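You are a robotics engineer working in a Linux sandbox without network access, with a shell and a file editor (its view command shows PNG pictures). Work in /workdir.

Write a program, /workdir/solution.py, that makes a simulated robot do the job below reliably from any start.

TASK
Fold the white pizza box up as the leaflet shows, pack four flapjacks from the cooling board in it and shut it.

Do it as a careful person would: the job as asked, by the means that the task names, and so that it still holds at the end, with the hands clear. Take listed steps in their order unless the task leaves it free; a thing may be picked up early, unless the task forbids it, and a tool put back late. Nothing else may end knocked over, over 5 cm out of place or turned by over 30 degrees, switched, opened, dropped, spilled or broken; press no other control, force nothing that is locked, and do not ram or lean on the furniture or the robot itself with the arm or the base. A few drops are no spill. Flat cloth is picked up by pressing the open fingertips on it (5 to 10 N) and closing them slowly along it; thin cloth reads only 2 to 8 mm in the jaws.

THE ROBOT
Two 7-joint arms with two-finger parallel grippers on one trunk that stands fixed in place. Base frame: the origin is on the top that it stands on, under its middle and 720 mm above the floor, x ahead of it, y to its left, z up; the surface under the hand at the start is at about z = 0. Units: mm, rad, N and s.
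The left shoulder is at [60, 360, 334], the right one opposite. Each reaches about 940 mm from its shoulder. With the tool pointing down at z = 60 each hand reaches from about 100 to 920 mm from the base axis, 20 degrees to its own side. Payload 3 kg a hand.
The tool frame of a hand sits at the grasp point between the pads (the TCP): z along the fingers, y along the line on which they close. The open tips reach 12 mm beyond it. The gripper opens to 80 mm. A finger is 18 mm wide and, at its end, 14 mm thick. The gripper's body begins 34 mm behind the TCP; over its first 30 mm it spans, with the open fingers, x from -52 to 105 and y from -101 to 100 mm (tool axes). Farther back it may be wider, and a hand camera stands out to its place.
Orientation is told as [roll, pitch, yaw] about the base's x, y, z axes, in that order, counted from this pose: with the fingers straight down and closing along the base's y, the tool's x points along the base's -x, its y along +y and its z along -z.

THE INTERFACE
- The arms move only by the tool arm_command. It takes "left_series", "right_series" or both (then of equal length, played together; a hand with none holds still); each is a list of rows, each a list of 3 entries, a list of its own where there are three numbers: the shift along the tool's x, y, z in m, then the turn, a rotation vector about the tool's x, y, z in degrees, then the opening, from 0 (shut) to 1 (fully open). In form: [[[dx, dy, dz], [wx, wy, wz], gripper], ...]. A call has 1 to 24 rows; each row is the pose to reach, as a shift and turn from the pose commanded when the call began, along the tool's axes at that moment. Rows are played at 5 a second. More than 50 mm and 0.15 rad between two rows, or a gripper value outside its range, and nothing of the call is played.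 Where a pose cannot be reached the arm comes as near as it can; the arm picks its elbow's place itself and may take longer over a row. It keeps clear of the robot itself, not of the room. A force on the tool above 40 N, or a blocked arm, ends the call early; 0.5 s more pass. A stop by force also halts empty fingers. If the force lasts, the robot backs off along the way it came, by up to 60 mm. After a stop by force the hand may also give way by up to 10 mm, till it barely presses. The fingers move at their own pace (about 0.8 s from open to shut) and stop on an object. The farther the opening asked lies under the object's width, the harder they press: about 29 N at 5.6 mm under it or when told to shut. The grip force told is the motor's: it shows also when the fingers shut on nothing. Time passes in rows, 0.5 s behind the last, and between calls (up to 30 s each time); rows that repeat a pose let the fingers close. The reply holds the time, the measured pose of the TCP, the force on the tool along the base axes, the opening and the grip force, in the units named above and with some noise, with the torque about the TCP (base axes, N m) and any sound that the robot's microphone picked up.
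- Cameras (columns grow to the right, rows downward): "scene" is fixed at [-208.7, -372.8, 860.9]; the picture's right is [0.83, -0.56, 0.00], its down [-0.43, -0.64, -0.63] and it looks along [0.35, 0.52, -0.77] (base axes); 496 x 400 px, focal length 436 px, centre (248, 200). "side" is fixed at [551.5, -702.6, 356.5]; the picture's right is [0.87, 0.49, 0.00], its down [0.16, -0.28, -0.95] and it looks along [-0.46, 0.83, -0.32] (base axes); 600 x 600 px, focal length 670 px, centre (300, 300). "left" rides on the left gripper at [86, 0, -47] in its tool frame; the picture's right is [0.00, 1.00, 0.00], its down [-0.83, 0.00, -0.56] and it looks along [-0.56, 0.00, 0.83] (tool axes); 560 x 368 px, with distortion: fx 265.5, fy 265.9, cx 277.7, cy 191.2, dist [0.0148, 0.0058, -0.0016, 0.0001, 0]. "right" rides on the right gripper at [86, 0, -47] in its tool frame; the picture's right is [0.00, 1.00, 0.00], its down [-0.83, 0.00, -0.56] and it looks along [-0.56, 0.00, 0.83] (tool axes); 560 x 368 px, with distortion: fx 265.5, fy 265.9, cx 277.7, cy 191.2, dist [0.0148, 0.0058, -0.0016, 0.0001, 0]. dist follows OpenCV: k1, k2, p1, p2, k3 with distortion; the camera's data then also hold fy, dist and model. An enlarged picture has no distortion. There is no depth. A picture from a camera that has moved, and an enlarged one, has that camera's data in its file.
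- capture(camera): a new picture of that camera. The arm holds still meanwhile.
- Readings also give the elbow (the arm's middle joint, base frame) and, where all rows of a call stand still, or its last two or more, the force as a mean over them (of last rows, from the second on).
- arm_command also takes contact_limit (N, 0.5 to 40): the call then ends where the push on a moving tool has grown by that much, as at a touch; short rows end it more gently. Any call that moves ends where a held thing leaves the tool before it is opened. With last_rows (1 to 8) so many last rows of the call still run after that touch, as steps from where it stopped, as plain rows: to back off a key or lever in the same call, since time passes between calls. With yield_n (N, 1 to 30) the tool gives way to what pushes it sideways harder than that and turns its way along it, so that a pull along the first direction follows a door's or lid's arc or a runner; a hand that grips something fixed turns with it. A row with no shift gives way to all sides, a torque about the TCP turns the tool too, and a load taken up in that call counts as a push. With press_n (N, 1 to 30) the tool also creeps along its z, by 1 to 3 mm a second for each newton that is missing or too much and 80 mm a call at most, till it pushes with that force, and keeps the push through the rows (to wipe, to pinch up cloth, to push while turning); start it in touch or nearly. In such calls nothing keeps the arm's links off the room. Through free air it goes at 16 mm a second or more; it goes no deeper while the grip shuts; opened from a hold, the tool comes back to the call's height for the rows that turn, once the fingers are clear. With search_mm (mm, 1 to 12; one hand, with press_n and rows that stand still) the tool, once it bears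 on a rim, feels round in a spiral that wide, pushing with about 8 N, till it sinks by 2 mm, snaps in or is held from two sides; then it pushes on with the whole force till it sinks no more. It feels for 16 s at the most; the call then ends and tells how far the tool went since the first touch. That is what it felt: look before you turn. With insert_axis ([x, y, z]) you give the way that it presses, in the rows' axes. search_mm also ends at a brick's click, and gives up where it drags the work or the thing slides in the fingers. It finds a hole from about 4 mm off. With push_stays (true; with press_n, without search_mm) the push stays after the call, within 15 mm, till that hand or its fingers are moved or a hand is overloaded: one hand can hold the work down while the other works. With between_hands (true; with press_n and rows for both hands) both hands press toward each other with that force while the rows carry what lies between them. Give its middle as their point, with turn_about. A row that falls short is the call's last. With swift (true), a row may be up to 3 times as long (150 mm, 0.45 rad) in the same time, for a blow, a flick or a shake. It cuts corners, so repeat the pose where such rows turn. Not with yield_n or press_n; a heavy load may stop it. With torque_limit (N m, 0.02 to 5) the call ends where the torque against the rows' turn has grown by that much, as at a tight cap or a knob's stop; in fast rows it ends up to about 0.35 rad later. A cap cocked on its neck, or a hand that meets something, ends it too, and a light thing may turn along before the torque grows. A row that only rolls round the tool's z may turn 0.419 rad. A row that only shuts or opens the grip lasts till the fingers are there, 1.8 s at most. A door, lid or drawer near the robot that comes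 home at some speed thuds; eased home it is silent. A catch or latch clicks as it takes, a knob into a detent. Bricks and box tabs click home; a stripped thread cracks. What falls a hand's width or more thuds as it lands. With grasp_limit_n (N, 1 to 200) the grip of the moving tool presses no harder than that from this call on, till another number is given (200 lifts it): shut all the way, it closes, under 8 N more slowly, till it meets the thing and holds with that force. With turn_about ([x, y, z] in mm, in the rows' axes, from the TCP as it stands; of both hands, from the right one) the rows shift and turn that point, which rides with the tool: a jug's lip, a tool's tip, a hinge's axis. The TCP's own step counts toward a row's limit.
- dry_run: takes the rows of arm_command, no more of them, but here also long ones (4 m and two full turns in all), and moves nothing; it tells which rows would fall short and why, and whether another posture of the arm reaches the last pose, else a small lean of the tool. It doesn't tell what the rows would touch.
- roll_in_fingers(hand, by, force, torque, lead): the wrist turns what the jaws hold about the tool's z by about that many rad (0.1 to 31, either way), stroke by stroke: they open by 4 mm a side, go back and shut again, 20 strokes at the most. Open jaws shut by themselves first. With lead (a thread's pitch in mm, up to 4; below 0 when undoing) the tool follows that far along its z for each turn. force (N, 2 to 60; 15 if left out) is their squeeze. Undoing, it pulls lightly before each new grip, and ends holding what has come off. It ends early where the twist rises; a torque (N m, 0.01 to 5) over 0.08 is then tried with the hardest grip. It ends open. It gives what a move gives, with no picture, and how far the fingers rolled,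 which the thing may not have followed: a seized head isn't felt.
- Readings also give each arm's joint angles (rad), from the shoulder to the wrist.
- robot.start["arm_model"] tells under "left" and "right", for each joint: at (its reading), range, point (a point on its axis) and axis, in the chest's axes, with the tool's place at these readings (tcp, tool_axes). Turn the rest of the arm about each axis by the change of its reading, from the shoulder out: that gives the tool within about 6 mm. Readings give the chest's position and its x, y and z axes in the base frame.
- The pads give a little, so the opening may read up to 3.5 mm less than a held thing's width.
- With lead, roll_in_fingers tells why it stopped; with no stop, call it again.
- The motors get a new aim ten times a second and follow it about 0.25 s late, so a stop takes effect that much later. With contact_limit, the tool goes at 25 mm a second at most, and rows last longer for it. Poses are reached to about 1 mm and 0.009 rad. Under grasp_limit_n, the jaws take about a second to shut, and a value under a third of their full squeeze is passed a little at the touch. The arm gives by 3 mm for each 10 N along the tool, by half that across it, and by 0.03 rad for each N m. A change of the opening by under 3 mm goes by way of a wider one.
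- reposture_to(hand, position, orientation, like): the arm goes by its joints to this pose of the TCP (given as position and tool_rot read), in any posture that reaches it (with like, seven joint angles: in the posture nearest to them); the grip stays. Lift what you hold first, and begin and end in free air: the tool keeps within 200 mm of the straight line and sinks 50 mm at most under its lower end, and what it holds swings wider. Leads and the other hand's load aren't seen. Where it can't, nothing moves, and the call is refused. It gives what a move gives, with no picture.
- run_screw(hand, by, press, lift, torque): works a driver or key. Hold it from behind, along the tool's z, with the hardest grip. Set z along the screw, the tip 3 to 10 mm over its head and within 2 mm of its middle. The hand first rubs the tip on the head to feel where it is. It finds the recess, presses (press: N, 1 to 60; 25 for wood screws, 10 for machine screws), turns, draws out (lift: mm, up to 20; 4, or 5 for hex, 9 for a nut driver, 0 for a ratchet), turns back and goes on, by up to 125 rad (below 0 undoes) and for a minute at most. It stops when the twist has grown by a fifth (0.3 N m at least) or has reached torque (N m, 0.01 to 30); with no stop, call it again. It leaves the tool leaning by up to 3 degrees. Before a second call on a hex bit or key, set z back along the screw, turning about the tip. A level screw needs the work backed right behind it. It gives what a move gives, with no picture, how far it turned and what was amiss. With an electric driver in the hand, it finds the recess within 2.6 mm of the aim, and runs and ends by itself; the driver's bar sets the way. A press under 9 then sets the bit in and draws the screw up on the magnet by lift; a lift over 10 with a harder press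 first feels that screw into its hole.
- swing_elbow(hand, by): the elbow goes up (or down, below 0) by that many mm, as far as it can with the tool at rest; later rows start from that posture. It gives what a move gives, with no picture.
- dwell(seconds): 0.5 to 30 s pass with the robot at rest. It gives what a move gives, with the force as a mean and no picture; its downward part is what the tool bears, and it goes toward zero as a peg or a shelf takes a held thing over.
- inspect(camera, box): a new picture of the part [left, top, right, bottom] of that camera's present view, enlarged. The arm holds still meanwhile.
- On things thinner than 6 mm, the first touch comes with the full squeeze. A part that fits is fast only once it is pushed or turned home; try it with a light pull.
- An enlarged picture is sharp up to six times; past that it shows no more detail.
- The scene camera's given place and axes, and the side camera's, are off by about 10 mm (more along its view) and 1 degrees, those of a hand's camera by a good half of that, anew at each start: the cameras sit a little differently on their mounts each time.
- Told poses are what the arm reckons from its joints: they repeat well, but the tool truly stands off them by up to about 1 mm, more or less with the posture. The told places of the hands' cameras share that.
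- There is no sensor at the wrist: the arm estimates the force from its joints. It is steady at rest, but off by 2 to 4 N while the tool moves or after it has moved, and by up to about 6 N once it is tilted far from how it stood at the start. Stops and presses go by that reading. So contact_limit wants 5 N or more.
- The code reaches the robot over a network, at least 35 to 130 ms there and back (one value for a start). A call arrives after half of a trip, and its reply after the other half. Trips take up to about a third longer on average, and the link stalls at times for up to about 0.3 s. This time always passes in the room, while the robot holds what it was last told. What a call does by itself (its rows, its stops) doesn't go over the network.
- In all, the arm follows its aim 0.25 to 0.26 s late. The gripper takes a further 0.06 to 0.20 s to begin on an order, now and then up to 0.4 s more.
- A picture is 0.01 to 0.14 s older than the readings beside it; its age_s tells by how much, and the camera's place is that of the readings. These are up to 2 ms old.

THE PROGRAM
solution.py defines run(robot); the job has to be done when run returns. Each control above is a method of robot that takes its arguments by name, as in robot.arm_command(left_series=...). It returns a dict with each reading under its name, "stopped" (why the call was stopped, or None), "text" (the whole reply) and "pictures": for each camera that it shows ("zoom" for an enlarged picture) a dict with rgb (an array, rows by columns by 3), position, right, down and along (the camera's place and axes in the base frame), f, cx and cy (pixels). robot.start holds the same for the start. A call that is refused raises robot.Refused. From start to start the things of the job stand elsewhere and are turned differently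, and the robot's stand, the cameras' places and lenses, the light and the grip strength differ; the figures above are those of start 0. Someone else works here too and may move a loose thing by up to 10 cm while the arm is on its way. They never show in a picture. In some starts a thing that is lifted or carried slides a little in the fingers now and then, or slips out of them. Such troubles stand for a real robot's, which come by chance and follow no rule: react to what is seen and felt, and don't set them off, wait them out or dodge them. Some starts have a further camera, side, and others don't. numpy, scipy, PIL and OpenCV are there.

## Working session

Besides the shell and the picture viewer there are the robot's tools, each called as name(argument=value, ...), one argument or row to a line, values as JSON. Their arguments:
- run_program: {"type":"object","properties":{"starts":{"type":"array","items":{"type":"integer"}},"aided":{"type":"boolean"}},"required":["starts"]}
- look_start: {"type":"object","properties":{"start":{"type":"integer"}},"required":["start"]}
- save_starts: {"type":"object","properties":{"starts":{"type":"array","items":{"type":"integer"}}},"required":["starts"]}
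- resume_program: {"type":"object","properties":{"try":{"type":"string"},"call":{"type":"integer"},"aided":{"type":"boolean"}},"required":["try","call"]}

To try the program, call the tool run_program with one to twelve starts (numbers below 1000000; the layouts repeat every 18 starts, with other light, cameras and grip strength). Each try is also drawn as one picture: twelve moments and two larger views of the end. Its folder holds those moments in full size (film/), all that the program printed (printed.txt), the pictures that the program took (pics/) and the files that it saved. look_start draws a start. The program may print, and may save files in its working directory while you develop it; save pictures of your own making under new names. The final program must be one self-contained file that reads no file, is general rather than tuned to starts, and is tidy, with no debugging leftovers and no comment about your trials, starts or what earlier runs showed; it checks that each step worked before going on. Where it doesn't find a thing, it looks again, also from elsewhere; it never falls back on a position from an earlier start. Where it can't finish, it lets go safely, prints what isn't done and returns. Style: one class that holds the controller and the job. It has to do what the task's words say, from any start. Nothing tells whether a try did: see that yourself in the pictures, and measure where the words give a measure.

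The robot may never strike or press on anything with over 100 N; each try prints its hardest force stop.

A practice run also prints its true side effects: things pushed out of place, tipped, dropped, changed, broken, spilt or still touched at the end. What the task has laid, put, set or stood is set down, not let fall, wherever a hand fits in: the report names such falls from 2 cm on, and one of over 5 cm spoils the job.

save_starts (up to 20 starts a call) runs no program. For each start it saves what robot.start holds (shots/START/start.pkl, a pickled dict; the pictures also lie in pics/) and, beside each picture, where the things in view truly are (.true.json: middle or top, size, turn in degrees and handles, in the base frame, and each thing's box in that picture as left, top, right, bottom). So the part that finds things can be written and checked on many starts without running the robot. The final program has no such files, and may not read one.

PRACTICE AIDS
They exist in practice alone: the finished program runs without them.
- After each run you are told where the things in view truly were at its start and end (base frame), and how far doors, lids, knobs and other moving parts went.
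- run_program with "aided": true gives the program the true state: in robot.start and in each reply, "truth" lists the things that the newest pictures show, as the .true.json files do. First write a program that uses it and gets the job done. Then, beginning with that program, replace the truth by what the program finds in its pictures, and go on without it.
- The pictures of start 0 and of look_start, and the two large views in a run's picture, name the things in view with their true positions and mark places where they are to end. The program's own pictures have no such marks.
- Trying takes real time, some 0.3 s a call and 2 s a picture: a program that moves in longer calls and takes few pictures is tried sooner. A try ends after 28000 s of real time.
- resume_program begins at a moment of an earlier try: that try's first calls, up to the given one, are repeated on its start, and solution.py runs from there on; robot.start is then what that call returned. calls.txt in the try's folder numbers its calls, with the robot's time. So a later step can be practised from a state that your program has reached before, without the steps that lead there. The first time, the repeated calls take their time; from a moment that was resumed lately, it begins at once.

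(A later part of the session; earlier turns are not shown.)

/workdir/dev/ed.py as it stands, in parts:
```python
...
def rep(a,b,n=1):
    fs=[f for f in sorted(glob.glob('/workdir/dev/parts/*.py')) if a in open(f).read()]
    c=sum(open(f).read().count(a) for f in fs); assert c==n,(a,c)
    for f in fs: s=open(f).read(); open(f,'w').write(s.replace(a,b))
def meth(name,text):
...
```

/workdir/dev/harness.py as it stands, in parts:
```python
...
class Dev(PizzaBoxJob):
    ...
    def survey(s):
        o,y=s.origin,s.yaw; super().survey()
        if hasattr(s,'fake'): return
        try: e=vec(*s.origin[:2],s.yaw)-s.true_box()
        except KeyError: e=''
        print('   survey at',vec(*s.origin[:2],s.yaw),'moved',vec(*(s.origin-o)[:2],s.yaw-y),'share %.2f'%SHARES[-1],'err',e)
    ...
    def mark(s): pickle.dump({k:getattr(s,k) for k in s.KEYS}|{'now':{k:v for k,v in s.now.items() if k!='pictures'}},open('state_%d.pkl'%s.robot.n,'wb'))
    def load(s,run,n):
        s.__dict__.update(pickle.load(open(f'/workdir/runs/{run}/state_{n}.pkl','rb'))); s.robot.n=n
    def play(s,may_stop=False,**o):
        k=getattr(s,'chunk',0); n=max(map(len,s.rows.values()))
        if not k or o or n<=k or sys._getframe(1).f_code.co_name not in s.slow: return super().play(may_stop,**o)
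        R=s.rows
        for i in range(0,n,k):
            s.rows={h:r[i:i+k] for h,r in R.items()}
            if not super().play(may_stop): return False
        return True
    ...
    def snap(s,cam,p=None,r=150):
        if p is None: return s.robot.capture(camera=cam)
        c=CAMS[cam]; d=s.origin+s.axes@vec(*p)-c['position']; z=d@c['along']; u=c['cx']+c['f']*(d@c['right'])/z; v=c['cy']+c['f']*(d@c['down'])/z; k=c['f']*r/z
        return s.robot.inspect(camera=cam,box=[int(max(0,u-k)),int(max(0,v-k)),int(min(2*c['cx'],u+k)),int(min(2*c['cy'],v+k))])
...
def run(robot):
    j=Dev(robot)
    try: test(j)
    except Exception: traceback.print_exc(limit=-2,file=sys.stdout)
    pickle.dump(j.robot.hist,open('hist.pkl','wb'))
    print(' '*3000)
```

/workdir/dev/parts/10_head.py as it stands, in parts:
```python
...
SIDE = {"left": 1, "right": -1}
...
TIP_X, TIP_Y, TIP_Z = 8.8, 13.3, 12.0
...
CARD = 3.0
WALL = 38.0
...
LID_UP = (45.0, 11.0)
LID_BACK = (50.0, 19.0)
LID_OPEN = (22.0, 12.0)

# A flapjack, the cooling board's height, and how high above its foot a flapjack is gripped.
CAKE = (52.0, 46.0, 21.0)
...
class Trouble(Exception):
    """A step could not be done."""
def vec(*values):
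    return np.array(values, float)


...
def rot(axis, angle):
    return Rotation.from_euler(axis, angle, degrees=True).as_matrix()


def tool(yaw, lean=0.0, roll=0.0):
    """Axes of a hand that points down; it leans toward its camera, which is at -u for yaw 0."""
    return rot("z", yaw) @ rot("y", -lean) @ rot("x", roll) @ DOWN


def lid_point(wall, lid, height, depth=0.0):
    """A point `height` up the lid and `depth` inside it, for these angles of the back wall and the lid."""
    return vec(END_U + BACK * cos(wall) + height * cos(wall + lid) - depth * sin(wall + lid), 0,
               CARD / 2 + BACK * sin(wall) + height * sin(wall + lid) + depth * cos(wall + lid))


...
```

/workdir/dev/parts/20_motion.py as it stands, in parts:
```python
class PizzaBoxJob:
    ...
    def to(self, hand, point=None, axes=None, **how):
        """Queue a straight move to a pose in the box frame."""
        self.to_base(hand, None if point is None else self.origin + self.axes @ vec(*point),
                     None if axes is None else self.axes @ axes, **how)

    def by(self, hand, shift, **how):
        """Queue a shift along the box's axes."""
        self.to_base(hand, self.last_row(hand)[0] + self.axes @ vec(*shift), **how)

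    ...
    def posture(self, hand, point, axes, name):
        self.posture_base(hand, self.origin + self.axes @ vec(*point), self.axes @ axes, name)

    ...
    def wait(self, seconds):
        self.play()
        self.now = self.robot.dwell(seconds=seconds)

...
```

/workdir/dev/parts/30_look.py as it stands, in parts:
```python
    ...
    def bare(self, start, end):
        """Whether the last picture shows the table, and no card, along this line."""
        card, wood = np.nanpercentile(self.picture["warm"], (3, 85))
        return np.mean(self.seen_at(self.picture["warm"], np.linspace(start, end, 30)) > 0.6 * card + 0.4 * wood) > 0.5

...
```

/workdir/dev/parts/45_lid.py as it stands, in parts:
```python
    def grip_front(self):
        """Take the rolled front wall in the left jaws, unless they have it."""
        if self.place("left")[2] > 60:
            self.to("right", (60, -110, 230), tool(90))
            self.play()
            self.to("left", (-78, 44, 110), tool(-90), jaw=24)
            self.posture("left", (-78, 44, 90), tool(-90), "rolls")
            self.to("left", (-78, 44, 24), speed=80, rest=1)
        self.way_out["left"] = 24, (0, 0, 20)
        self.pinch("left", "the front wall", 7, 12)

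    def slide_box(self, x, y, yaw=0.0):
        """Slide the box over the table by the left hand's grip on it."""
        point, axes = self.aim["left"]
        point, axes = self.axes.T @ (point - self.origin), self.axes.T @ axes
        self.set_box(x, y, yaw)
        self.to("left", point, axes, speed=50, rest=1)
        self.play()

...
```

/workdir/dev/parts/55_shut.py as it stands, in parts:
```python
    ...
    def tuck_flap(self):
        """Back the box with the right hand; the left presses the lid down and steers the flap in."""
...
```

```bash
cd /workdir/dev/parts; cat 50_pack.py 55_shut.py 60_job.py; cat ../harness.py ../mk.sh ../ed.py
```

```text
    # ---- packing ----

    def park_left(self):
        """Let go of the front wall, and turn the left shoulder away from the cooling board."""
        self.to("left", jaw=24, rest=3)
        self.by("left", (0, 0, 60), speed=100)
        self.to_base("left", (280, 0, 250))
        self.to_base("left", (400, 0, 380), tool(-45))
        self.to_base("left", (520, 300, 400))
        self.to_base("left", LEFT_PARKS, DOWN)
        self.posture_base("left", LEFT_PARKS, DOWN, "parks")

    def fetch_left(self):
        """Bring the left hand back from where it parks."""
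        self.posture_base("left", LEFT_PARKS, DOWN, "returns")
        self.to_base("left", (480, 320, 400))
        self.to_base("left", (330, 200, 350))
        self.to_base("left", LEFT_WAITS, tool(-45))
        self.play()

    def next_cake(self):
        """Look over the cooling board, and give the flapjack that is easiest to reach."""
        for point in ((200, 110, 190), (230, 60, 260), (250, 130, 300)):
            self.to_base("right", point, tool(90, -10), jaw=80)
            self.look()
            cakes = self.find_cakes(BOARD, (140, 180), 170, 6)
            if cakes:
                return min(cakes, key=lambda cake: cake[1] - 3 * cake[0])
        raise Trouble("no flapjack is in sight")

    def pick(self, aside):
        """Take a flapjack from the board, `aside` from its middle; give the lean that the hand needed."""
        cake = self.next_cake()
        self.to_base("right", (225, 70, 130), tool(90))
        self.posture_base("right", (225, 70, 120), tool(90), "packs")
        for _ in range(3):
            grip = cake[:3] + (0, 0, GRIP_Z) + rot("z", cake[3]) @ aside
            # Far to the left, the hand has to lean away from the left shoulder.
            lean = np.clip(grip[1] - np.interp(grip[0], (100, 150, 200), (202, 228, 260)), 0, 25)
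            self.to_base("right", (max(grip[0], 190), grip[1], 100), tool(90 + cake[3], lean))
            self.to_base("right", grip + (0, 0, 45))
            self.look()
            seen = self.find_cakes(cake[2], cake, 24, 1)
            if not seen:
                raise Trouble("the flapjack is no longer where it was seen")
            moved, cake = seen[0][:3] - cake[:3], seen[0]
            if np.linalg.norm(moved) < 5:
                break
        self.to_base("right", grip, speed=80, rest=1)
        self.pinch("right", "the flapjack", 42, 56, grasp_limit_n=4.5)
        self.to_base("right", (*grip[:2], GRIP_Z + 38), speed=60, rest=1)
        self.play()
        self.to_base("right", (max(grip[0], 190), grip[1], GRIP_Z + 38), speed=120)
        self.to_base("right", (215, 40, GRIP_Z + 38), speed=120)
        self.play()
        return lean

    def put(self, point, lean):
        """Carry the flapjack low over the side, and set it down on the floor."""
        tilt = max(0, lean - 10)
        high, low = GRIP_Z + 48 + 35 * sin(tilt), CARD + GRIP_Z + 0.8 + 35 * sin(tilt)
        self.to("right", (0, 125, high), tool(90, lean - tilt), speed=120)
        self.play()
        self.check_grip("right", "the flapjack", 42, 56)
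        self.to("right", point + (0, 0, high), speed=80)
        self.play()
        self.to("right", point + (0, 0, low + 11), speed=60)
        self.to("right", point + (0, 0, low), speed=12, rest=1)
        self.play()
        self.to("right", jaw=self.width("right") + 7.5)
        self.play(grasp_limit_n=200)
        self.by("right", (0, 0, 45), speed=80)
        self.play()

    def nudge(self, u, v, goal):
        """Push a flapjack in the box forward from u to the goal, with the back of a finger."""
        self.to("right", (u + 48, v, 60), tool(90))
        self.to("right", jaw=0, rest=4)
        self.to("right", (u + 48, v, 20), speed=80)
        self.to("right", (goal + CAKE[0] / 2 + TIP_Y, v, 20), speed=20, rest=1)
        self.by("right", (5, 0, 0))
        self.by("right", (0, 0, 45))
        self.play()
    # ---- shutting ----

    def push_lid_up(self):
        """Push the lid up from behind, against the left hand, until the back wall has stood upright."""
        axes = tool(180, 32)

        def corner(point, **how):
            self.to("right", vec(*point) + (0, -15, 0) - axes @ vec(-TIP_X, 0, TIP_Z), axes, **how)

        self.to("right", (130, -60, 260), tool(120), jaw=0)
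        self.posture("right", (210, -30, 250), tool(170, 10), "holds back")
        self.way_out["right"] = 0, (40, 0, 90)
        corner((265, 0, 190))
        corner((265, 0, 80), speed=120)
        for total in range(35, 116, 5):
            corner(lid_point(0.75 * total, 0.25 * total, 142, -CARD / 2), speed=80)
        self.wait(10)
        for total in range(110, 49, -10):
            corner(lid_point(0.75 * total, 0.25 * total, 142, -CARD / 2))
        self.by("right", (25, 0, 120))
        self.play()
        self.shape.update(back=LID_UP[0], lid=LID_UP[1])

    def lower_lid(self):
        """Squeeze both wings in, and draw the lid forward and down by them until they are between the sides."""
        def pose(hand, wall, lid, v, depth=20.0, rise=0.0):
            sign = SIDE[hand]
            axes = tool(-60, 6) if hand == "left" else rot("y", np.interp(wall + lid, (80, 140), (0, 14))) @ tool(80, 6)
            corner = lid_point(wall, lid, 128, depth) + vec(0, sign * v, rise)
            return corner - axes @ vec(-TIP_X, -sign * TIP_Y, TIP_Z), axes

        def both(*where, **how):
            for hand in SIDE:
                self.to(hand, *pose(hand, *where), **how)

        for hand in ("right", "left"):
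            self.posture(hand, *pose(hand, 45, 31, 104, -4, 70), "shuts")
        both(45, 31, 104, -4, speed=100)
        both(45, 31, 84, -4, speed=50)
        both(53, 36, 84, 15, speed=50, rest=1)
        both(53, 36, 72.5, speed=20, rest=1)
        self.play()
        path = np.array([(53, 36, 0), (62, 41, 6), (74, 53, 13), (80, 59, 19), (84, 62, 23), (87, 65, 27), (89, 68, 30)])
        start = self.origin
        for step in np.linspace(0, 6, 25)[1:]:
            wall, lid, drawn = (np.interp(step, range(7), part) for part in path.T)
            self.origin = start - drawn * self.axes[:, 0]
            both(wall, lid, 72.5)
            if step % 2 == 0:
                self.play()
        self.origin = self.origin + 6 * self.axes[:, 0]
        for hand, sign in SIDE.items():
            self.by(hand, (0, sign * 8, 0), speed=10)
            self.by(hand, (0, sign * 25, 0), speed=60)
            self.by(hand, (30, 0, 90))
        self.play()

    def tuck_flap(self):
        """Back the box with the right hand; the left presses the lid down and steers the flap in."""
        def back(u, z=31.0, **how):
            axes = tool(180, 24)
            self.to("right", vec(u, -5, z) - axes @ vec(-TIP_X, 0, TIP_Z), axes, **how)

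        def front(u, z, **how):
            axes = rot("y", -5) @ tool(-76, 10)
            self.to("left", vec(u, 22, z) - axes @ vec(-TIP_X, -40, TIP_Z), axes, **how)

        self.to("right", (130, -60, 170), tool(120, 10))
        back(105, 110, jaw=80)
        back(98, speed=100)
        self.play()
        front(-96, 150, jaw=80)
        front(-96, 102, speed=80)
        self.play()
        back(83, speed=20)
        self.play()
        for z in np.linspace(102, 60, 16):
            self.origin = self.origin - self.axes[:, 0]
            back(83)
            front(-96, z)
        self.play()
        front(-94, 68, speed=40)
        for angle in range(60, -1, -10):
            front(-67 - 21 * sin(angle) - 1.5 * cos(angle), 75 - 21 * cos(angle) + 1.5 * sin(angle), speed=15)
        self.play()
        front(-69, 46, speed=8, rest=1)
        self.play()
        front(-80, 62, speed=50)
        self.play()
        self.to("left", (-58, 32, 76), tool(-76, 10), jaw=0, speed=50, rest=2)
        self.play()
        self.to("left", (-58, 32, 56), speed=10, rest=1)
        self.play()
        self.touch("left", (0, 0, -4), limit=6)
        self.wait(10)
        self.by("left", (0, 0, 80), speed=80)
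        self.by("right", (15, 0, 0), speed=50)
        self.by("right", (0, 0, 80))
        self.play()

    # ---- the steps ----

    def lay_out(self):
        self.find_blank()
        self.draw_blank()
        self.survey()
        if np.linalg.norm(self.origin[:2] - WORK_PLACE) > 9 or abs(self.yaw) > 3.5:
            raise Trouble("the blank didn't follow the fingers")

    def fold_left_side(self):
        self.square_up()
        x, y, z = self.pose("left")[0]
        if y > LEFT_WAITS[1] + 50:
            self.to_base("left", (x - 20, y, max(z, 350)), DOWN)
            self.to_base("left", (330, 200, 350))
            self.to_base("left", LEFT_WAITS, tool(-45))
        self.to("right", (120, -50, 140), tool(90))
        self.posture("right", (120, -50, 140), tool(90), "turns")
        self.hold("right", 22, -50, tool(90, 12), "side")
        self.fold_over("left", -30)
        self.let_go("right", 50)
        self.check_side(1, (88, 0))

    def fold_right_side(self):
        self.square_up()
        self.to("right", (120, -50, 140), tool(90))
        self.to("right", (70, -130, 90))
        self.play()
        self.hold("left", 10, 38, tool(-90, 12), "holds side")
        self.fold_over("right", 50)
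        self.let_go("left")
        self.check_side(-1, (88, 88))

    def check_side(self, sign, angles):
        self.shape["side"] = angles
        self.survey()
        if not self.bare((-70, 87 * sign, WALL), (70, 87 * sign, WALL)):
            raise Trouble("the side doesn't stand")

    def fold_ears(self):
        self.square_up()
        out = {end: [sign for sign in (1, -1) if not (self.again and self.ear_is_in(end, sign))] for end in (1, -1)}
        self.turn_right_hand()
        if out[1]:
            self.hold("left", -100, 0, tool(0, 10), "holds front", 15)
            for sign in out[1]:
                self.sweep_ear("right", 1, sign)
            self.let_go("left", 60)
        if out[-1]:
            self.hold("right", 160, 0, tool(180), "holds back", 15)
            self.to("left", (-100, 0, 90), tool(0))
            self.posture("left", (-100, 0, 80), tool(0), "holds front")
            for sign in out[-1]:
                self.sweep_ear("left", -1, sign)
            self.let_go("right")
        self.shape.update({"side": 85, "back ear": 80, "front ear": 80})
        self.survey()
        if not all(self.ear_is_in(end, sign) for end in (1, -1) for sign in (1, -1)):
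            raise Trouble("an ear still stands out")

    def turn_right_hand(self):
        """Bring the right hand over the back wall, with its jaws across the box."""
        self.to("right", (120, -50, 140), tool(110))
        self.to("right", (115, -30, 110), tool(180))
        self.posture("right", (110, -30, 100), tool(180), "ears")

    def fold_front(self):
        self.square_up()
        self.turn_right_hand()
        self.hold("right", 57, -12, tool(180, 15), "holds back")
        self.roll_front()
        self.let_go("right", 80)
        self.click_tabs()
        self.shape.update({"side": 89, "front ear": 90, "front": 90, "top": 83, "inner": 97})
        self.to("left", jaw=16, rest=2)
        self.to("left", (-78, 44, 24), tool(-90), speed=20, rest=1)
        self.play()

    def stand_lid(self):
        self.grip_front()
        self.to("right", (200, -130, 110), tool(90, 10), jaw=0)
        self.play()
        self.slide_box(310, -100)
        self.raise_lid()
        self.to("right", (200, -120, 260), tool(90), jaw=80)
        self.posture("right", (205, -45, 275), tool(90), "wings")
        self.look()
        if not self.bare((190, -95, CARD), (250, -95, CARD)):
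            raise Trouble("the lid still lies on the table")

    def fold_wing(self, sign):
        self.over_lid(*((300, -160, -20) if sign > 0 else (312, -132, -5)))
        self.turn_wing(sign)
        self.shape["wing"] = (55 * (sign > 0), 55)

    def fold_flap(self):
        self.over_lid(300, -160, -20)
        self.bend_flap()
        self.shape.update(back=LID_OPEN[0], lid=LID_OPEN[1], flap=48)

    def over_lid(self, *place):
        """Hold the box at that place, with the right hand above its lid."""
        self.grip_front()
        if self.again:
            self.to("right", (180, -60, 280), tool(90))
            self.posture("right", (220, -50, 270), tool(90), "wings")
        self.slide_box(*place)

    def make_room(self):
        self.grip_front()
        self.slide_box(330, -110)
        self.park_left()
        self.to("right", (30, 20, 260), tool(90))
        self.survey()

    def pack(self, u, v):
        """Pack one flapjack; a front one is set down short of its place, where the fingers fit."""
        aside, first = vec(0, -11 * np.sign(v) * (u > 0), 0), max(u, -19)
        self.way_out["right"] = 60, (0, 0, 60)
        lean = self.pick(aside)
        self.put(vec(first, v, 0) + aside, lean)
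        if first > u:
            self.nudge(first, v, u)
        self.by("right", (0, 0, 60))
        self.survey()
        inside = [self.axes.T @ (cake[:3] - self.origin) for cake in self.find_cakes(CARD, self.origin, 60, 4)]
        if not any(np.abs(cake[:2] - (u, v)).max() < 8 for cake in inside):
            raise Trouble("the flapjack is not at its place")

    def lift_lid(self):
        if self.pose("left")[0][1] > LEFT_PARKS[1] - 50:
            self.fetch_left()
        self.grip_front()
        self.slide_box(222, -135)
        self.push_lid_up()
        self.to("right", (220, -130, 280), tool(90))
        self.play()
        self.slide_box(385, -170)
        self.to("left", jaw=24, rest=3)
        self.survey()

    def shut_lid(self):
        self.lower_lid()
        self.tuck_flap()

    # ---- the job ----

    def steps(self):
        return (("lay the blank out", self.lay_out),
                ("fold the left side up", self.fold_left_side),
                ("fold the right side up", self.fold_right_side),
                ("turn the ears in", self.fold_ears),
                ("roll the front wall and click its tabs", self.fold_front),
                ("stand the lid up", self.stand_lid),
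                ("turn the right wing in", self.fold_wing, -1),
                ("turn the left wing in", self.fold_wing, 1),
                ("turn the flap in", self.fold_flap),
                ("set the box by the cooling board", self.make_room),
                ("pack the first flapjack", self.pack, -34.5, -26),
                ("pack the second flapjack", self.pack, -34.5, 26),
                ("pack the third flapjack", self.pack, 37, -26),
                ("pack the fourth flapjack", self.pack, 37, 26),
                ("lift the lid", self.lift_lid),
                ("shut the lid", self.shut_lid))

    def back_off(self):
        """Let go, and draw the hands out of the card by the ways that the present step has noted."""
        for hand in SIDE:
            self.rows[hand], self.aim[hand] = [], self.pose(hand)
        for hand in ("right", "left"):
            jaw, shift = self.way_out.get(hand, (None, (0, 0, 10)))
            self.to(hand, jaw=jaw, rest=4)
            self.by(hand, shift, speed=50)
            self.play(may_stop=True, grasp_limit_n=200)

    def attempt(self, what, step, *values, tries=3):
        """Do a step; after a mishap, free the hands, look at the box and begin the step anew."""
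        for count in range(tries):
            self.again, self.way_out = count > 0, {}
            try:
                if self.again and step != self.lay_out:
                    self.survey()
                step(*values)
                return True
            except (Trouble, self.robot.Refused) as trouble:
                print(f"{what}: {trouble}")
                self.back_off()
        return False

    def run(self, first=0, last=None):
        steps = self.steps()
        for index, step in list(enumerate(steps))[first:last]:
            if not self.attempt(*step):
                print("Not done:", "; ".join(step[0] for step in steps[index:]))
                return


# ================= dev harness =================
import pickle, re, sys, traceback
np.set_printoptions(precision=1,suppress=True,linewidth=200)
STD=re.compile(r'^(clock|(left|right)_(position|tool_rot|ft_force|torque|grip_width|grip_force|joint angles|elbow):|chest|(left|right) joints allow)')
class Spy:
    def __init__(s,robot): s.r=robot; s.start=robot.start; s.Refused=robot.Refused; s.n=0; s.hist=[]; s.seen={}; s.cakes=[]; s.job=None; s.last=robot.start; s.quiet=False
    def tr(s,r):
        o=[]
        for t in r.get('truth') or []:
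            if t['name']=='white pizza box':
                x=np.array([*t['centre'],t['yaw']+90,t['tilt']])
                if np.abs(s.seen.get('box',x+9)-x).max()>1.1: o.append('BOX(%d,%d,%d y%d t%d)'%tuple(x)); s.seen['box']=x
            elif 'now' in t and 'pizza' in t['name']:
                k=''.join(w[0] for w in t['name'][16:].split())
                if abs(s.seen.get(k,0)-t['now'])>0.9: o.append('%s=%.0f'%(k,t['now'])); s.seen[k]=t['now']
        for t in r.get('truth') or []:
            if t['name']=='flapjack':
                k=(*t['centre'],t['yaw'],t['tilt'])
                if not any(np.abs(np.subtract(k,q)).max()<1.1 for q in s.cakes):
                    s.cakes.append(k); j=s.job; o.append('cake(%d,%d,%d y%d t%d)'%(*(j.axes.T@(vec(*t['centre'])-j.origin)).round(),t['yaw']+90-j.yaw,t['tilt']))
        T={t['name'][16:]:t for t in r.get('truth') or [] if 'pizza' in t['name']}
        if 'lid' in T and 'back wall' not in T and '' in T:
            d=np.array(T['lid']['centre'])-T['lid']['pivot']; b=np.degrees(np.arctan2(d[2],d[0]))%360; b=(b if b<270 else b-360)-T['lid']['now']
            if abs(s.seen.get('bw',0)-b)>1.5: o.append('bw~%.0f'%b); s.seen['bw']=b
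        return ' '.join(sorted(o))
    def __getattr__(s,name):
        def call(**kw):
            r=getattr(s.r,name)(**kw); s.n+=1; j=s.job
            s.last=r
            f=sys._getframe(1)
            while f.f_code.co_name in('play','settle','touch','posture','posture_base','wait','look','pinch','meets_edge'): f=f.f_back
            s.hist.append({k:v for k,v in r.items() if k!='pictures'})
            if s.quiet: return r
            hs=[h for h in SIDE if h+'_series' in kw or kw.get('hand')==h or name=='dwell' or (getattr(j,'both',0) and name!='capture')]
            x=' / '.join(l for l in r['text'].split('\n') if not STD.match(l) and 'stops so far' not in l and 'mean force' not in l and 'still pressing' not in l) if hs else ''
            x=re.sub(r'stopped in row (\d+) .*as much as was asked.*?tool got',r'TOUCH\1',x).replace('out of reach, approached as far as the arm can','OOR')
            print(s.n,f.f_code.co_name[:11],'' if name=='arm_command' else name[:4],'t%.0f'%r.get('clock',0),*['%s%s F%s w%.1f'%(h[0].upper(),j.axes.T@(vec(*r[h+'_position'])-j.origin),(j.axes.T@vec(*r.get(h+'_mean force',r[h+'_ft_force']))).round().astype(int),r[h+'_grip_width']) for h in hs],s.tr(r),x)
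            return r
        return call
SHARES=[]; _fit=fit
def fit(*a):
    r=_fit(*a); SHARES.append(r[2]); return r
class Dev(PizzaBoxJob):
    def __init__(s,robot):
        spy=Spy(robot); spy.job=s
        if 'left_position' not in spy.start: spy.start=pickle.load(open('/workdir/shots/0/start.pkl','rb'))
        super().__init__(spy)
    def true_box(s):
        T={t['name']:t for t in s.robot.last.get('truth') or []}; t=T['white pizza box']; yaw=t['yaw']+90
        ys=[np.degrees(np.arctan2(u['axis'][1],u['axis'][0])) for n,u in T.items() if n[16:] in('back wall','lid','lid flap','left side','right side','front wall')]
        if ys: yaw+=np.mean([(y-yaw+45)%90-45 for y in ys])
        return t['centre'][0],t['centre'][1],yaw
    def setup(s,run,n=None):
        if hasattr(s,'fake'):
            import kin
            h=[x for x in pickle.load(open(f'/workdir/runs/{run}/hist.pkl','rb'))[:n] if 'left_joint angles' in x][-1]; f=s.robot.r
            for k in SIDE: f.q[k]=np.array(h[k+'_joint angles']); f.cmd[k]=kin.fk(k,f.q[k]); s.aim[k]=f.cmd[k]; f.w[k]=s.jaw[k]=h[k+'_grip_width']
            s.robot.last=h; f.box=s.true_box(); s.now=f.reply()
        s.frame()
    def look(s):
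        if hasattr(s,'fake'): return s.play()
        p=super().look(); name=sys._getframe(1).f_code.co_name
        pickle.dump({**s.robot.last,'mount':s.mount,'shape':dict(s.shape),'box':(*s.origin[:2],s.yaw)},open('look_%03d_%s.pkl'%(s.robot.n,name),'wb')); return p
    def survey(s):
        o,y=s.origin,s.yaw; super().survey()
        if hasattr(s,'fake'): return
        try: e=vec(*s.origin[:2],s.yaw)-s.true_box()
        except KeyError: e=''
        print('   survey at',vec(*s.origin[:2],s.yaw),'moved',vec(*(s.origin-o)[:2],s.yaw-y),'share %.2f'%SHARES[-1],'err',e)
    def find_cakes(s,foot,near,*a):
        c=super().find_cakes(foot,near,*a); print('   cakes',*[vec(*(s.axes.T@(k[:3]-s.origin))[:2],k[3]-s.yaw) if foot==CARD else k for k in c]); return c
    KEYS='aim jaw mount table shape clicks packed origin yaw axes picture'.split()
    def attempt(s,what,*a,**k):
        print('STEP',[t[0] for t in s.steps()].index(what),what,'after call',s.robot.n)
        if not hasattr(s,'fake'): s.mark()
        return super().attempt(what,*a,**k)
    def mark(s): pickle.dump({k:getattr(s,k) for k in s.KEYS}|{'now':{k:v for k,v in s.now.items() if k!='pictures'}},open('state_%d.pkl'%s.robot.n,'wb'))
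    def load(s,run,n):
        s.__dict__.update(pickle.load(open(f'/workdir/runs/{run}/state_{n}.pkl','rb'))); s.robot.n=n
    def play(s,may_stop=False,**o):
        k=getattr(s,'chunk',0); n=max(map(len,s.rows.values()))
        if not k or o or n<=k or sys._getframe(1).f_code.co_name not in s.slow: return super().play(may_stop,**o)
        R=s.rows
        for i in range(0,n,k):
            s.rows={h:r[i:i+k] for h,r in R.items()}
            if not super().play(may_stop): return False
        return True
    def frame(s): s.set_box(*s.true_box())
    def snap(s,cam,p=None,r=150):
        if p is None: return s.robot.capture(camera=cam)
        c=CAMS[cam]; d=s.origin+s.axes@vec(*p)-c['position']; z=d@c['along']; u=c['cx']+c['f']*(d@c['right'])/z; v=c['cy']+c['f']*(d@c['down'])/z; k=c['f']*r/z
        return s.robot.inspect(camera=cam,box=[int(max(0,u-k)),int(max(0,v-k)),int(min(2*c['cx'],u+k)),int(min(2*c['cy'],v+k))])
CAMS={'scene':dict(position=vec(-208.7,-372.8,860.9),right=vec(.83,-.56,0),down=vec(-.43,-.64,-.63),along=vec(.35,.52,-.77),f=436,cx=248,cy=200),
      'side':dict(position=vec(551.5,-702.6,356.5),right=vec(.87,.49,0),down=vec(.16,-.28,-.95),along=vec(-.46,.83,-.32),f=670,cx=300,cy=300)}
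def run(robot):
    j=Dev(robot)
    try: test(j)
    except Exception: traceback.print_exc(limit=-2,file=sys.stdout)
    pickle.dump(j.robot.hist,open('hist.pkl','wb'))
    print(' '*3000)
#!/bin/bash
# build a dev solution: parts + harness + test from stdin
cd /workdir; cat dev/parts/*.py dev/harness.py - > solution.py; python3 -m py_compile solution.py
import glob
def rep(a,b,n=1):
    fs=[f for f in sorted(glob.glob('/workdir/dev/parts/*.py')) if a in open(f).read()]
    c=sum(open(f).read().count(a) for f in fs); assert c==n,(a,c)
    for f in fs: s=open(f).read(); open(f,'w').write(s.replace(a,b))
def meth(name,text):
    import re
    for f in sorted(glob.glob('/workdir/dev/parts/*.py')):
        s=open(f).read(); m=re.search(r'^( *)def %s\(.*\n((\1 .*)?\n)*'%name,s,re.M)
        if m:
            old=m[0].rstrip('\n')+'\n'; e=m.start()+len(old)
            open(f,'w').write(s[:m.start()]+text.lstrip('\n')+(s[e:] if text else s[m.end():])); return
    raise KeyError(name)
```

```bash
cd /workdir/dev; cat log.sh sum.sh; ./log.sh 080_start14 238 272 | cut -c1-220
```

```text
#!/bin/bash
# log.sh RUNDIR from to : calls from..to of a run, without cakes unless CAKE=1
f=/workdir/runs/$1/printed.txt
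awk -v a=${2:-0} -v b=${3:-9999} '{ if ($1 ~ /^[0-9]+$/) n=$1; if (n>=a && n<=b) print }' $f | { if [ -z "$CAKE" ]; then sed 's/cake([^)]*) *//g'; else cat; fi; } | sed 's/ *$//; s/  */ /g; s/\[ /[/g' | grep -v '^$' | grep -v '^ *File\|^Traceback\|^ *\^\|^ raise\|capt t0$' | cut -c1-${W:-260}
#!/bin/bash
# sum.sh RUN : surveys, troubles and the lines before them
sed 's/cake([^)]*) *//g; s/ *$//; s/  */ /g; s/\[ /[/g; s/(the readings are.*//; s/the force on the tool passed its limit at//' /workdir/runs/$1/printed.txt | awk -v B=${B:-2} -v V=${V:-1} '
/^[0-9]+ /{ if ($0 !~ /capt/) {h[n++%B]=$0}; next }
/^STEP/{ if (V>1) print; next }
/^ (survey|cakes)/{ if (V>0) print; next }
/./{ for(i=0;i<B;i++) if (h[(n+i)%B]!="") print "   > " h[(n+i)%B]; delete h; print }' | cut -c1-${W:-200}
238 survey t531 R[9.3 24.9 204.8] F[0 1 1] w79.9
239 survey repo t532 R[10. 25.3 204.9] F[1 0 0] w79.9
 survey at [328.9 -108.4 -0.2] moved [-0.1 -0.1 0. ] share 0.93 err [-1.1 -0.4 -0.2]
 cakes [-35.1 27.5 0.5] [36.6 26. 0.4] [-35.3 -25.7 0.2] [36.8 -26.6 0.5]
STEP 14 lift the lid after call 240
241 fetch_left repo t536 L[168.1 728.6 400. ] F[1 0 2] w24.5
242 fetch_left t541 L[-80.6 238.1 259.5] F[1 1 1] w24.5
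243 grip_front t543 R[60.3 -110.1 230.2] F[1 0 0] w79.9
244 grip_front t545 L[-78.4 43.9 109.7] F[-1 1 2] w24.5
245 grip_front repo t546 L[-78.1 43.8 89.9] F[-1 0 1] w24.5
246 grip_front t548 L[-78.6 44.6 35.6] F[0 0 3] w24.5 stopped in row 6 (left hand): the force on the tool passed its limit at 40 N (the readings are from after the stop); the commanded pose is now the measured one
lift the lid: the left hand was held up: stopped in row 6 (left hand): the force on the tool passed its limit at 40 N (the readings are from after the stop); the commanded pose is now the measured one
247 back_off t550 R[59.5 -109.8 239.8] F[0 0 1] w79.9
248 back_off t552 L[-77.9 43.8 55.9] F[0 0 2] w24.5
249 survey t555 L[-78.7 237.4 260.3] F[1 -1 1] w24.5
250 survey t556 R[9.4 24.6 204.9] F[1 0 2] w79.9
251 survey repo t557 R[10.2 25.2 204.5] F[0 0 1] w79.9
 survey at [329. -108.4 -0.2] moved [0. 0. 0.1] share 0.93 err [-1. -0.4 -0.2]
253 grip_front t559 R[60. -110.9 230.3] F[0 0 1] w79.9
254 grip_front t561 L[-77.9 43.5 110.1] F[-1 0 1] w24.5
255 grip_front repo t562 L[-78.2 43.8 89.7] F[-1 1 1] w24.5
256 grip_front t563 L[-77.5 43.9 33.3] F[-4 7 27] w23.8
257 grip_front t564 L[-77. 41.4 33.2] F[-2 3 23] w9.4 BOX(330,-111,1 y0 t0) bw=30 wt=86
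258 slide_box t568 L[-73.8 41.5 33.1] F[8 1 22] w9.4 BOX(227,-137,1 y0 t0)
259 push_lid_up t569 R[129.9 -59.8 260. ] F[1 -1 1] w0.0
260 push_lid_up repo t571 R[210.5 -29.8 250. ] F[0 -1 0] w0.0
261 push_lid_up t576 R[82.7 -15. 184.7] F[0 -1 -1] w0.0 bw~83 l=17
262 push_lid_up t578 R[39.7 -15.2 174.8] F[0 -1 -2] w0.0 bw~90 l=25
263 push_lid_up dwel t588 L[-74.5 41.6 33.2] F[8 1 23] w9.4 R[39.6 -15.3 174.8] F[0 -1 -1] w0.0
264 push_lid_up t591 R[243.7 -15.4 258.9] F[-1 0 -1] w0.0 bw=46 lbe=85
265 lift_lid t594 R[219.9 -130.4 279.8] F[0 1 2] w0.0
266 slide_box t598 L[-79.6 41. 33.1] F[-6 2 21] w9.4 BOX(383,-173,1 y0 t0) rbe=85
267 survey t603 L[-135.1 300.5 259.7] F[0 -1 0] w24.5 BOX(386,-175,2 y-1 t0) l=10
268 survey t604 R[10.5 25. 205.4] F[1 1 1] w79.9
269 survey repo t605 R[10.5 25. 205.4] F[1 0 2] w79.9
 survey at [385.6 -175.6 -1.6] moved [0.6 -5.6 -1.6] share 0.93 err [-0.4 -0.6 -0.5]
```

```bash
cd /workdir/dev; cp -r parts parts_v3; cat > /tmp/e.py <<'E'
from ed import *
rep('''    def grip_front(self):''','''
    def grip_front(self, height=24.0):''')
rep('''            self.to("left", (-78, 44, 24), speed=80, rest=1)''','''            self.to("left", (-78, 44, height), speed=80, rest=1)''')
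rep('''        self.grip_front()
        self.slide_box(222, -135)''','''        self.grip_front(CARD + CAKE[2] + TIP_Z + 3)
        self.slide_box(222, -135)''')
meth('lower_lid','''
    def lower_lid(self):
        """Squeeze both wings in, and draw the lid forward and down by them until they are between the sides."""
        def pose(hand, wall, lid, v, depth=20.0, rise=0.0):
            sign = SIDE[hand]
            axes = tool(-60, 6) if hand == "left" else rot("y", np.interp(wall + lid, (80, 140), (0, 14))) @ tool(80, 6)
            corner = lid_point(wall, lid, 128, depth) + vec(0, sign * v, rise)
            return corner - axes @ vec(-TIP_X, -sign * TIP_Y, TIP_Z), axes

        def both(*where, **how):
            for hand in SIDE:
                self.to(hand, *pose(hand, *where), **how)

        self.to("right", (60, -110, 240), tool(90), jaw=0)
        for hand in ("right", "left"):
            self.to(hand, *pose(hand, *LID_UP, 104, -6, 80), jaw=0)
            self.posture(hand, *pose(hand, *LID_UP, 104, -6, 70), "shuts")
            self.way_out[hand] = 0, (0, 30 * SIDE[hand], 0)
        both(*LID_UP, 104, -6, speed=100)
        both(*LID_UP, 84, -6, speed=50)
        self.play()
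        both(57, 13, 84, 10, speed=50)
        both(70, 15, 84, 15, speed=50, rest=1)
        self.play()
        both(70, 15, 72.5, speed=20, rest=1)
        self.play()
        path = np.array([(70, 15, 0), (82, 18, 0), (89, 26, 0), (90, 38, 0), (90, 50, 0), (90, 60, 0), (90, 68, 0)])
        start = self.origin
        for step in np.linspace(0, 6, 25)[1:]:
            wall, lid, drawn = (np.interp(step, range(7), part) for part in path.T)
            self.origin = start - drawn * self.axes[:, 0]
            both(wall, lid, 72.5)
            if step % 1 == 0:
                self.play()
        self.wait(10)
        for hand, sign in SIDE.items():
            self.by(hand, (0, sign * 8, 0), speed=10)
            self.by(hand, (0, sign * 25, 0), speed=60)
            self.by(hand, (30, 0, 90))
        self.play()
''')
E
PYTHONPATH=. python3 /tmp/e.py; ./mk.sh <<'E'
def test(j):
    j.load('080_start14',240); j.run(14,15); j.mark(); j.both=1; j.lower_lid(); j.wait(5); j.mark(); j.snap('scene',(0,0,50),160)
E
```

```text
(no output)
```

resume_program(
  try="080_start14",
  call=240,
  aided=true,
)

```text
start 14: the program ran to its end; ended at 630 s after 37 calls; force stops 0; side effects: none; picture: runs/082_start14/film.png
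truly, at the start (base frame, mm): white pizza box middle [148.0, -130.0, 2.0], turned -84.0 degrees; flapjack middle [98.0, 226.0, 19.0], turned -84.0 degrees; white pizza box inside top [150.0, -129.0, 3.0], turned -84.0 degrees; flapjack middle [202.0, 134.0, 19.0], turned -83.0 degrees; flapjack middle [98.0, 134.0, 19.0], turned -87.0 degrees; flapjack middle [202.0, 226.0, 19.0], turned -91.0 degrees; leaflet middle [466.0, 284.0, 133.0], turned -88.0 degrees; white pizza box lid flap middle [434.0, -99.0, 2.0], turned to 0.0 degrees (shut 90.0, open 0.0); white pizza box left lid wing middle [337.0, -22.0, 2.0], turned to 0.0 degrees (shut 90.0, open 0.0); white pizza box lid middle [343.0, -108.0, 2.0], turned to 0.0 degrees (shut 90.0, open 0.0)
truly, at the end (base frame, mm): white pizza box middle [386.0, -173.0, 2.0], turned -93.0 degrees; flapjack middle [350.0, -198.0, 14.0], turned -93.0 degrees; white pizza box inside top [388.0, -173.0, 3.0], turned -93.0 degrees; flapjack middle [352.0, -145.0, 14.0], turned -92.0 degrees; flapjack middle [421.0, -201.0, 14.0], turned -92.0 degrees; flapjack middle [424.0, -150.0, 14.0], turned -93.0 degrees; white pizza box right lid wing middle [386.0, -246.0, 57.0], turned to 86.2 degrees (shut 90.0, open 0.0); white pizza box left lid wing middle [392.0, -100.0, 57.0], turned to 86.4 degrees (shut 90.0, open 0.0); white pizza box right side middle [383.0, -250.0, 21.0], turned to 89.1 degrees (shut 90.0, open 0.0); white pizza box lid middle [397.0, -174.0, 69.0], turned to 66.7 degrees (shut 90.0, open 0.0); white pizza box lid flap middle [315.0, -170.0, 90.0], turned to 61.4 degrees (shut 90.0, open 0.0); white pizza box left side middle [390.0, -96.0, 21.0], turned to 89.3 degrees (shut 90.0, open 0.0); white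 pizza box right back ear middle [462.0, -231.0, 21.0], turned to 89.8 degrees (shut 90.0, open 0.0); white pizza box left front ear middle [310.0, -116.0, 21.0], turned to 89.5 degrees (shut 90.0, open 0.0); white pizza box right front ear middle [306.0, -223.0, 21.0], turned to 89.5 degrees (shut 90.0, open 0.0); white pizza box left back ear middle [467.0, -122.0, 21.0], turned to 89.8 degrees (shut 90.0, open 0.0)
truly, parts that move: white pizza box lid flap turns from 90 (shut) to 0 (open) degrees: 0 at the start, 0 to 105.2 on the way, 61.4 at the end; white pizza box left lid wing turns from 90 (shut) to 0 (open) degrees: 0 at the start, 0 to 97.1 on the way, 86.4 at the end; white pizza box lid turns from 90 (shut) to 0 (open) degrees: 0 at the start, -0.5 to 66.7 on the way, 66.7 at the end; white pizza box back wall turns from 90 (shut) to 0 (open) degrees: -0 at the start, -0.6 to 90.6 on the way, 90.6 at the end; white pizza box right lid wing turns from 90 (shut) to 0 (open) degrees: 0 at the start, -0.7 to 95.2 on the way, 86.2 at the end; white pizza box left back ear turns from 90 (shut) to 0 (open) degrees: 0 at the start, -41.4 to 151.8 on the way, 89.8 at the end; white pizza box right back ear turns from 90 (shut) to 0 (open) degrees: 0 at the start, -48.7 to 150.1 on the way, 89.8 at the end; white pizza box left side turns from 90 (shut) to 0 (open) degrees: 0 at the start, -0.1 to 149.4 on the way, 89.3 at the end
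```

```bash
cd /workdir/dev; ./log.sh 082_start14 241 300 | cut -c1-220; ls ../runs/082_start14/pics | tail -3
```

```text
241 fetch_left repo t536 L[168.8 728.9 399.8] F[2 2 1] w24.5 BOX(330,-108,2 y0 t0) bw=29 fw=89 iw=94 lbe=82 lfe=90 llw=56 ls=90 rbe=82 rs=89 wt=85
242 fetch_left t540 L[-80.3 238.1 259.7] F[0 1 2] w24.5
243 grip_front t542 R[59.8 -110. 230. ] F[-1 0 2] w79.9 l=7 lf=61 rfe=90 rlw=55
244 grip_front t544 L[-78.2 43.9 110.1] F[0 2 2] w24.5
245 grip_front repo t545 L[-78.2 44.2 90.4] F[0 0 2] w24.5
246 grip_front t547 L[-77.9 44. 38.8] F[0 -1 1] w24.5
247 grip_front t548 L[-77.8 44.1 38.9] F[0 -1 2] w9.0 iw=96
248 slide_box t551 L[-77.9 43.9 38.8] F[1 0 1] w9.0 BOX(222,-135,2 y0 t0)
249 push_lid_up t552 R[130.1 -59.6 260.1] F[0 0 0] w0.0
250 push_lid_up repo t554 R[209.8 -29.8 250. ] F[0 0 1] w0.0
251 push_lid_up t560 R[82.2 -14.6 185. ] F[0 0 -1] w0.0 bw~82 l=16
252 push_lid_up t561 R[39.3 -14.9 175. ] F[1 -1 -2] w0.0 bw~91 l=24
253 push_lid_up dwel t571 L[-77.9 43.8 38.8] F[-1 0 2] w9.0 R[39.6 -14.9 175.3] F[1 0 -1] w0.0
254 push_lid_up t574 R[243.8 -14.5 259.3] F[-1 0 0] w0.0 bw=46 lbe=85
255 lift_lid t577 R[220.6 -129.9 280.4] F[0 1 1] w0.0
256 slide_box t581 L[-77.9 43.9 39. ] F[1 0 2] w9.0 BOX(385,-171,2 y0 t0) rbe=85
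257 survey t585 L[-135. 300.3 259.5] F[1 1 2] w24.1 l=10
258 survey t587 R[10.2 25.9 205.2] F[0 2 1] w79.9 iw=95
259 survey repo t588 R[10.2 25.3 205.6] F[-1 1 2] w79.9
 survey at [384.5 -171.3 -0.5] moved [-0.5 -1.3 -0.5] share 0.93 err [-0.5 -0.3 0. ]
261 lower_lid t590 L[-137.1 300.2 259.8] F[0 1 2] w24.1 R[196.4 -116.1 222.4] F[0 0 0] w0.0
262 lower_lid repo t592 L[-137.3 300.2 259.8] F[0 0 1] w24.1 R[197.2 -116.3 212.8] F[0 0 0] w0.0
263 lower_lid t595 L[192. 119.2 222.5] F[0 1 2] w0.0 R[197.1 -116.2 212.6] F[0 0 1] w0.0
264 lower_lid repo t596 L[191.5 119.5 212.3] F[0 0 1] w0.0 R[197.1 -116. 212.7] F[-1 0 1] w0.0
265 lower_lid t598 L[191.6 99.8 142.4] F[1 1 2] w0.0 R[196.7 -95.7 143.1] F[0 -1 1] w0.0
266 lower_lid t601 L[97.7 99.9 177.9] F[0 0 1] w0.0 R[103.3 -96.7 177.2] F[0 -2 1] w0.0 bw=70 l=14 lbe=88 rbe=88 rlw=56
267 lower_lid t603 L[92.5 88.9 178.1] F[0 4 2] w0.0 R[98.5 -86.3 177.6] F[0 -5 0] w0.0 llw=88 rlw=86
268 lower_lid t604 L[51.3 89.1 172.7] F[2 4 3] w0.0 R[57.6 -85.7 172.4] F[1 -4 0] w0.0 bw=82 l=18 lbe=89 rbe=89 rlw=87
269 lower_lid t605 L[16. 89.1 158.2] F[2 4 2] w0.0 R[22.9 -85.1 156.9] F[0 -5 2] w0.0 bw=91 l=24 lbe=90 llw=90 rbe=90
270 lower_lid t607 L[-6.5 88.8 139.6] F[1 5 3] w0.0 R[0.8 -85.7 137.8] F[0 -4 1] w0.0 l=37 llw=91 rlw=86
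271 lower_lid t608 L[-23.8 89.2 117.6] F[1 4 4] w0.0 R[-15.4 -85.9 115. ] F[-1 -6 2] w0.0 l=49 llw=89
272 lower_lid t610 L[-33.2 89.2 96.8] F[1 4 2] w0.0 R[-25.1 -85.7 95.2] F[0 -6 1] w0.0 BOX(385,-173,2 y-2 t0) l=59 llw=86 rlw=91
273 lower_lid t611 L[-38.5 89.7 79.6] F[0 7 2] w0.0 R[-29.7 -85.7 78.1] F[1 -5 1] w0.0 l=66
274 lower_lid dwel t622 L[-38.4 89.6 79.5] F[0 6 2] w0.0 R[-29.8 -85.8 78. ] F[1 -5 1] w0.0
275 lower_lid t624 L[-8.3 120.9 170.7] F[1 0 0] w0.0 R[-0.9 -117.7 167.7] F[-1 0 0] w0.0 rlw=86
276 test dwel t630 L[-8.3 121. 170.5] F[1 0 0] w0.0 R[-0.8 -117.6 167.7] F[0 0 1] w0.0
 return s.robot.inspect(camera=cam,box=[int(max(0,u-k)),int(max(0,v-k)),int(min(2*c['cx'],u+k)),int(min(2*c['cy'],v+k))])
 ~~~~~~~~~~~~~~~^^^^^^^^^^^^^^^^^^^^^^^^^^^^^^^^^^^^^^^^^^^^^^^^^^^^^^^^^^^^^^^^^^^^^^^^^^^^^^^^^^^^^^^^^^^^^^^^^^
 print(s.n,f.f_code.co_name[:11],'' if name=='arm_command' else name[:4],'t%.0f'%r.get('clock',0),*['%s%s F%s w%.1f'%(h[0].upper(),j.axes.T@(vec(*r[h+'_position'])-j.origin),(j.axes.T@vec(*r.get(h+'_mean force',r[h+'_ft_
 ~^^^^^^^^^^^^^^^
KeyError: 'left_position'
303_right.png
321_zoom.json
321_zoom.png
```

View /workdir/runs/082_start14/pics/321_zoom.png

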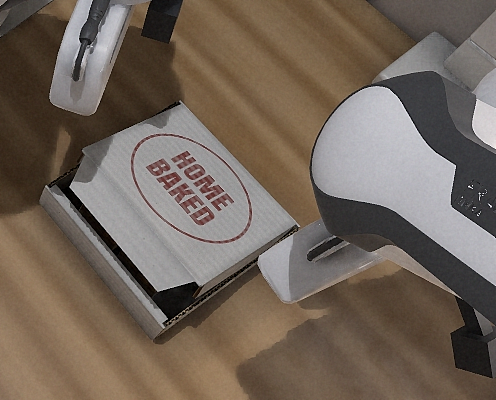

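```bash
cd /workdir/dev; sed -i "s/(getattr(j,'both',0) and name!='capture')/(getattr(j,'both',0) and name not in('capture','inspect'))/" harness.py; cat > /tmp/e.py <<'E'
from ed import *
meth('lower_lid','''
    def draw_lid_down(self):
        """Squeeze both wings in, and draw the lid forward and down by them until they are between the sides."""
        def pose(hand, wall, lid, v, depth=20.0, rise=0.0):
            sign = SIDE[hand]
            axes = tool(-60, 6) if sign > 0 else rot("y", np.interp(wall + lid, (80, 140), (0, 14))) @ tool(80, 6)
            corner = lid_point(wall, lid, 128, depth) + vec(0, sign * v, rise)
            return corner - axes @ vec(-TIP_X, -sign * TIP_Y, TIP_Z), axes

        def both(*where, **how):
            for hand in SIDE:
                self.to(hand, *pose(hand, *where), **how)

        self.to("right", (60, -110, 240), tool(90), jaw=0)
        for hand in ("right", "left"):
            self.to(hand, *pose(hand, *LID_UP, 104, -6, 80), jaw=0)
            self.posture(hand, *pose(hand, *LID_UP, 104, -6, 70), "shuts")
            self.way_out[hand] = 0, (0, 35 * SIDE[hand], 20)
        both(*LID_UP, 104, -6, speed=100)
        both(*LID_UP, 84, -6, speed=50)
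        both(57, 13, 84, 10, speed=50)
        both(70, 15, 84, 15, speed=50, rest=1)
        self.play()
        both(70, 15, 72.5, speed=20, rest=1)
        self.play()
        for total in range(88, 161, 3):
            wall = np.interp(total, (85, 100, 115), (70, 82, 90))
            both(wall, total - wall, 72.5)
            if total % 12 == 4:
                self.play()
        self.wait(10)
        for hand, sign in SIDE.items():
            self.by(hand, (0, sign * 8, 0), speed=10)
            self.by(hand, (0, sign * 25, 0), speed=60)
            self.by(hand, (30, 0, 90))
        self.play()
''')
meth('shut_lid','''
    def lower_lid(self):
        self.draw_lid_down()
        self.shape.update(back=90, lid=LID_AJAR, wing=86)
        self.survey()
        if not self.bare((125, 0, 0), (200, 0, 0)):
            self.shape.update(back=LID_UP[0], lid=40, wing=55)
            raise Trouble("the lid sprang back")
        self.check_wings()

    def check_wings(self):
        for sign in (1, -1):
            if not self.bare(*(lid_point(90, self.shape["lid"], height, 6) + (0, 90 * sign, 0) for height in (50, 125))):
                raise Trouble("a wing is outside the box")

    def shut_lid(self):
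        self.tuck_flap()
        self.shape.update(lid=90, flap=90)
        self.survey()
        self.check_wings()
        if not self.bare((-92, -45, WALL), (-92, 45, WALL)):
            raise Trouble("the flap is outside the box")
''')
rep('''                ("shut the lid", self.shut_lid))''','''                ("lower the lid with its wings inside", self.lower_lid),
                ("tuck the flap in and shut the lid", self.shut_lid))''')
rep('''LID_OPEN = (22.0, 12.0)
''','''LID_OPEN = (22.0, 12.0)
LID_AJAR = 68.0
''')
rep('flap=48','flap=61')
rep('''        self.to("right", (130, -60, 170), tool(120, 10))
''','''        self.way_out = {"right": (80, (20, 0, 70)), "left": (80, (-10, 0, 70))}
        self.to("right", (130, -60, 200), tool(120, 10))
''')
E
PYTHONPATH=. python3 /tmp/e.py; ./mk.sh <<'E'
def test(j):
    j.load('082_start14',260); j.both=1; j.run(15,17); j.mark(); j.wait(30); j.wait(30); j.snap('scene',(0,0,30),140)
E
```

```text
(no output)
```

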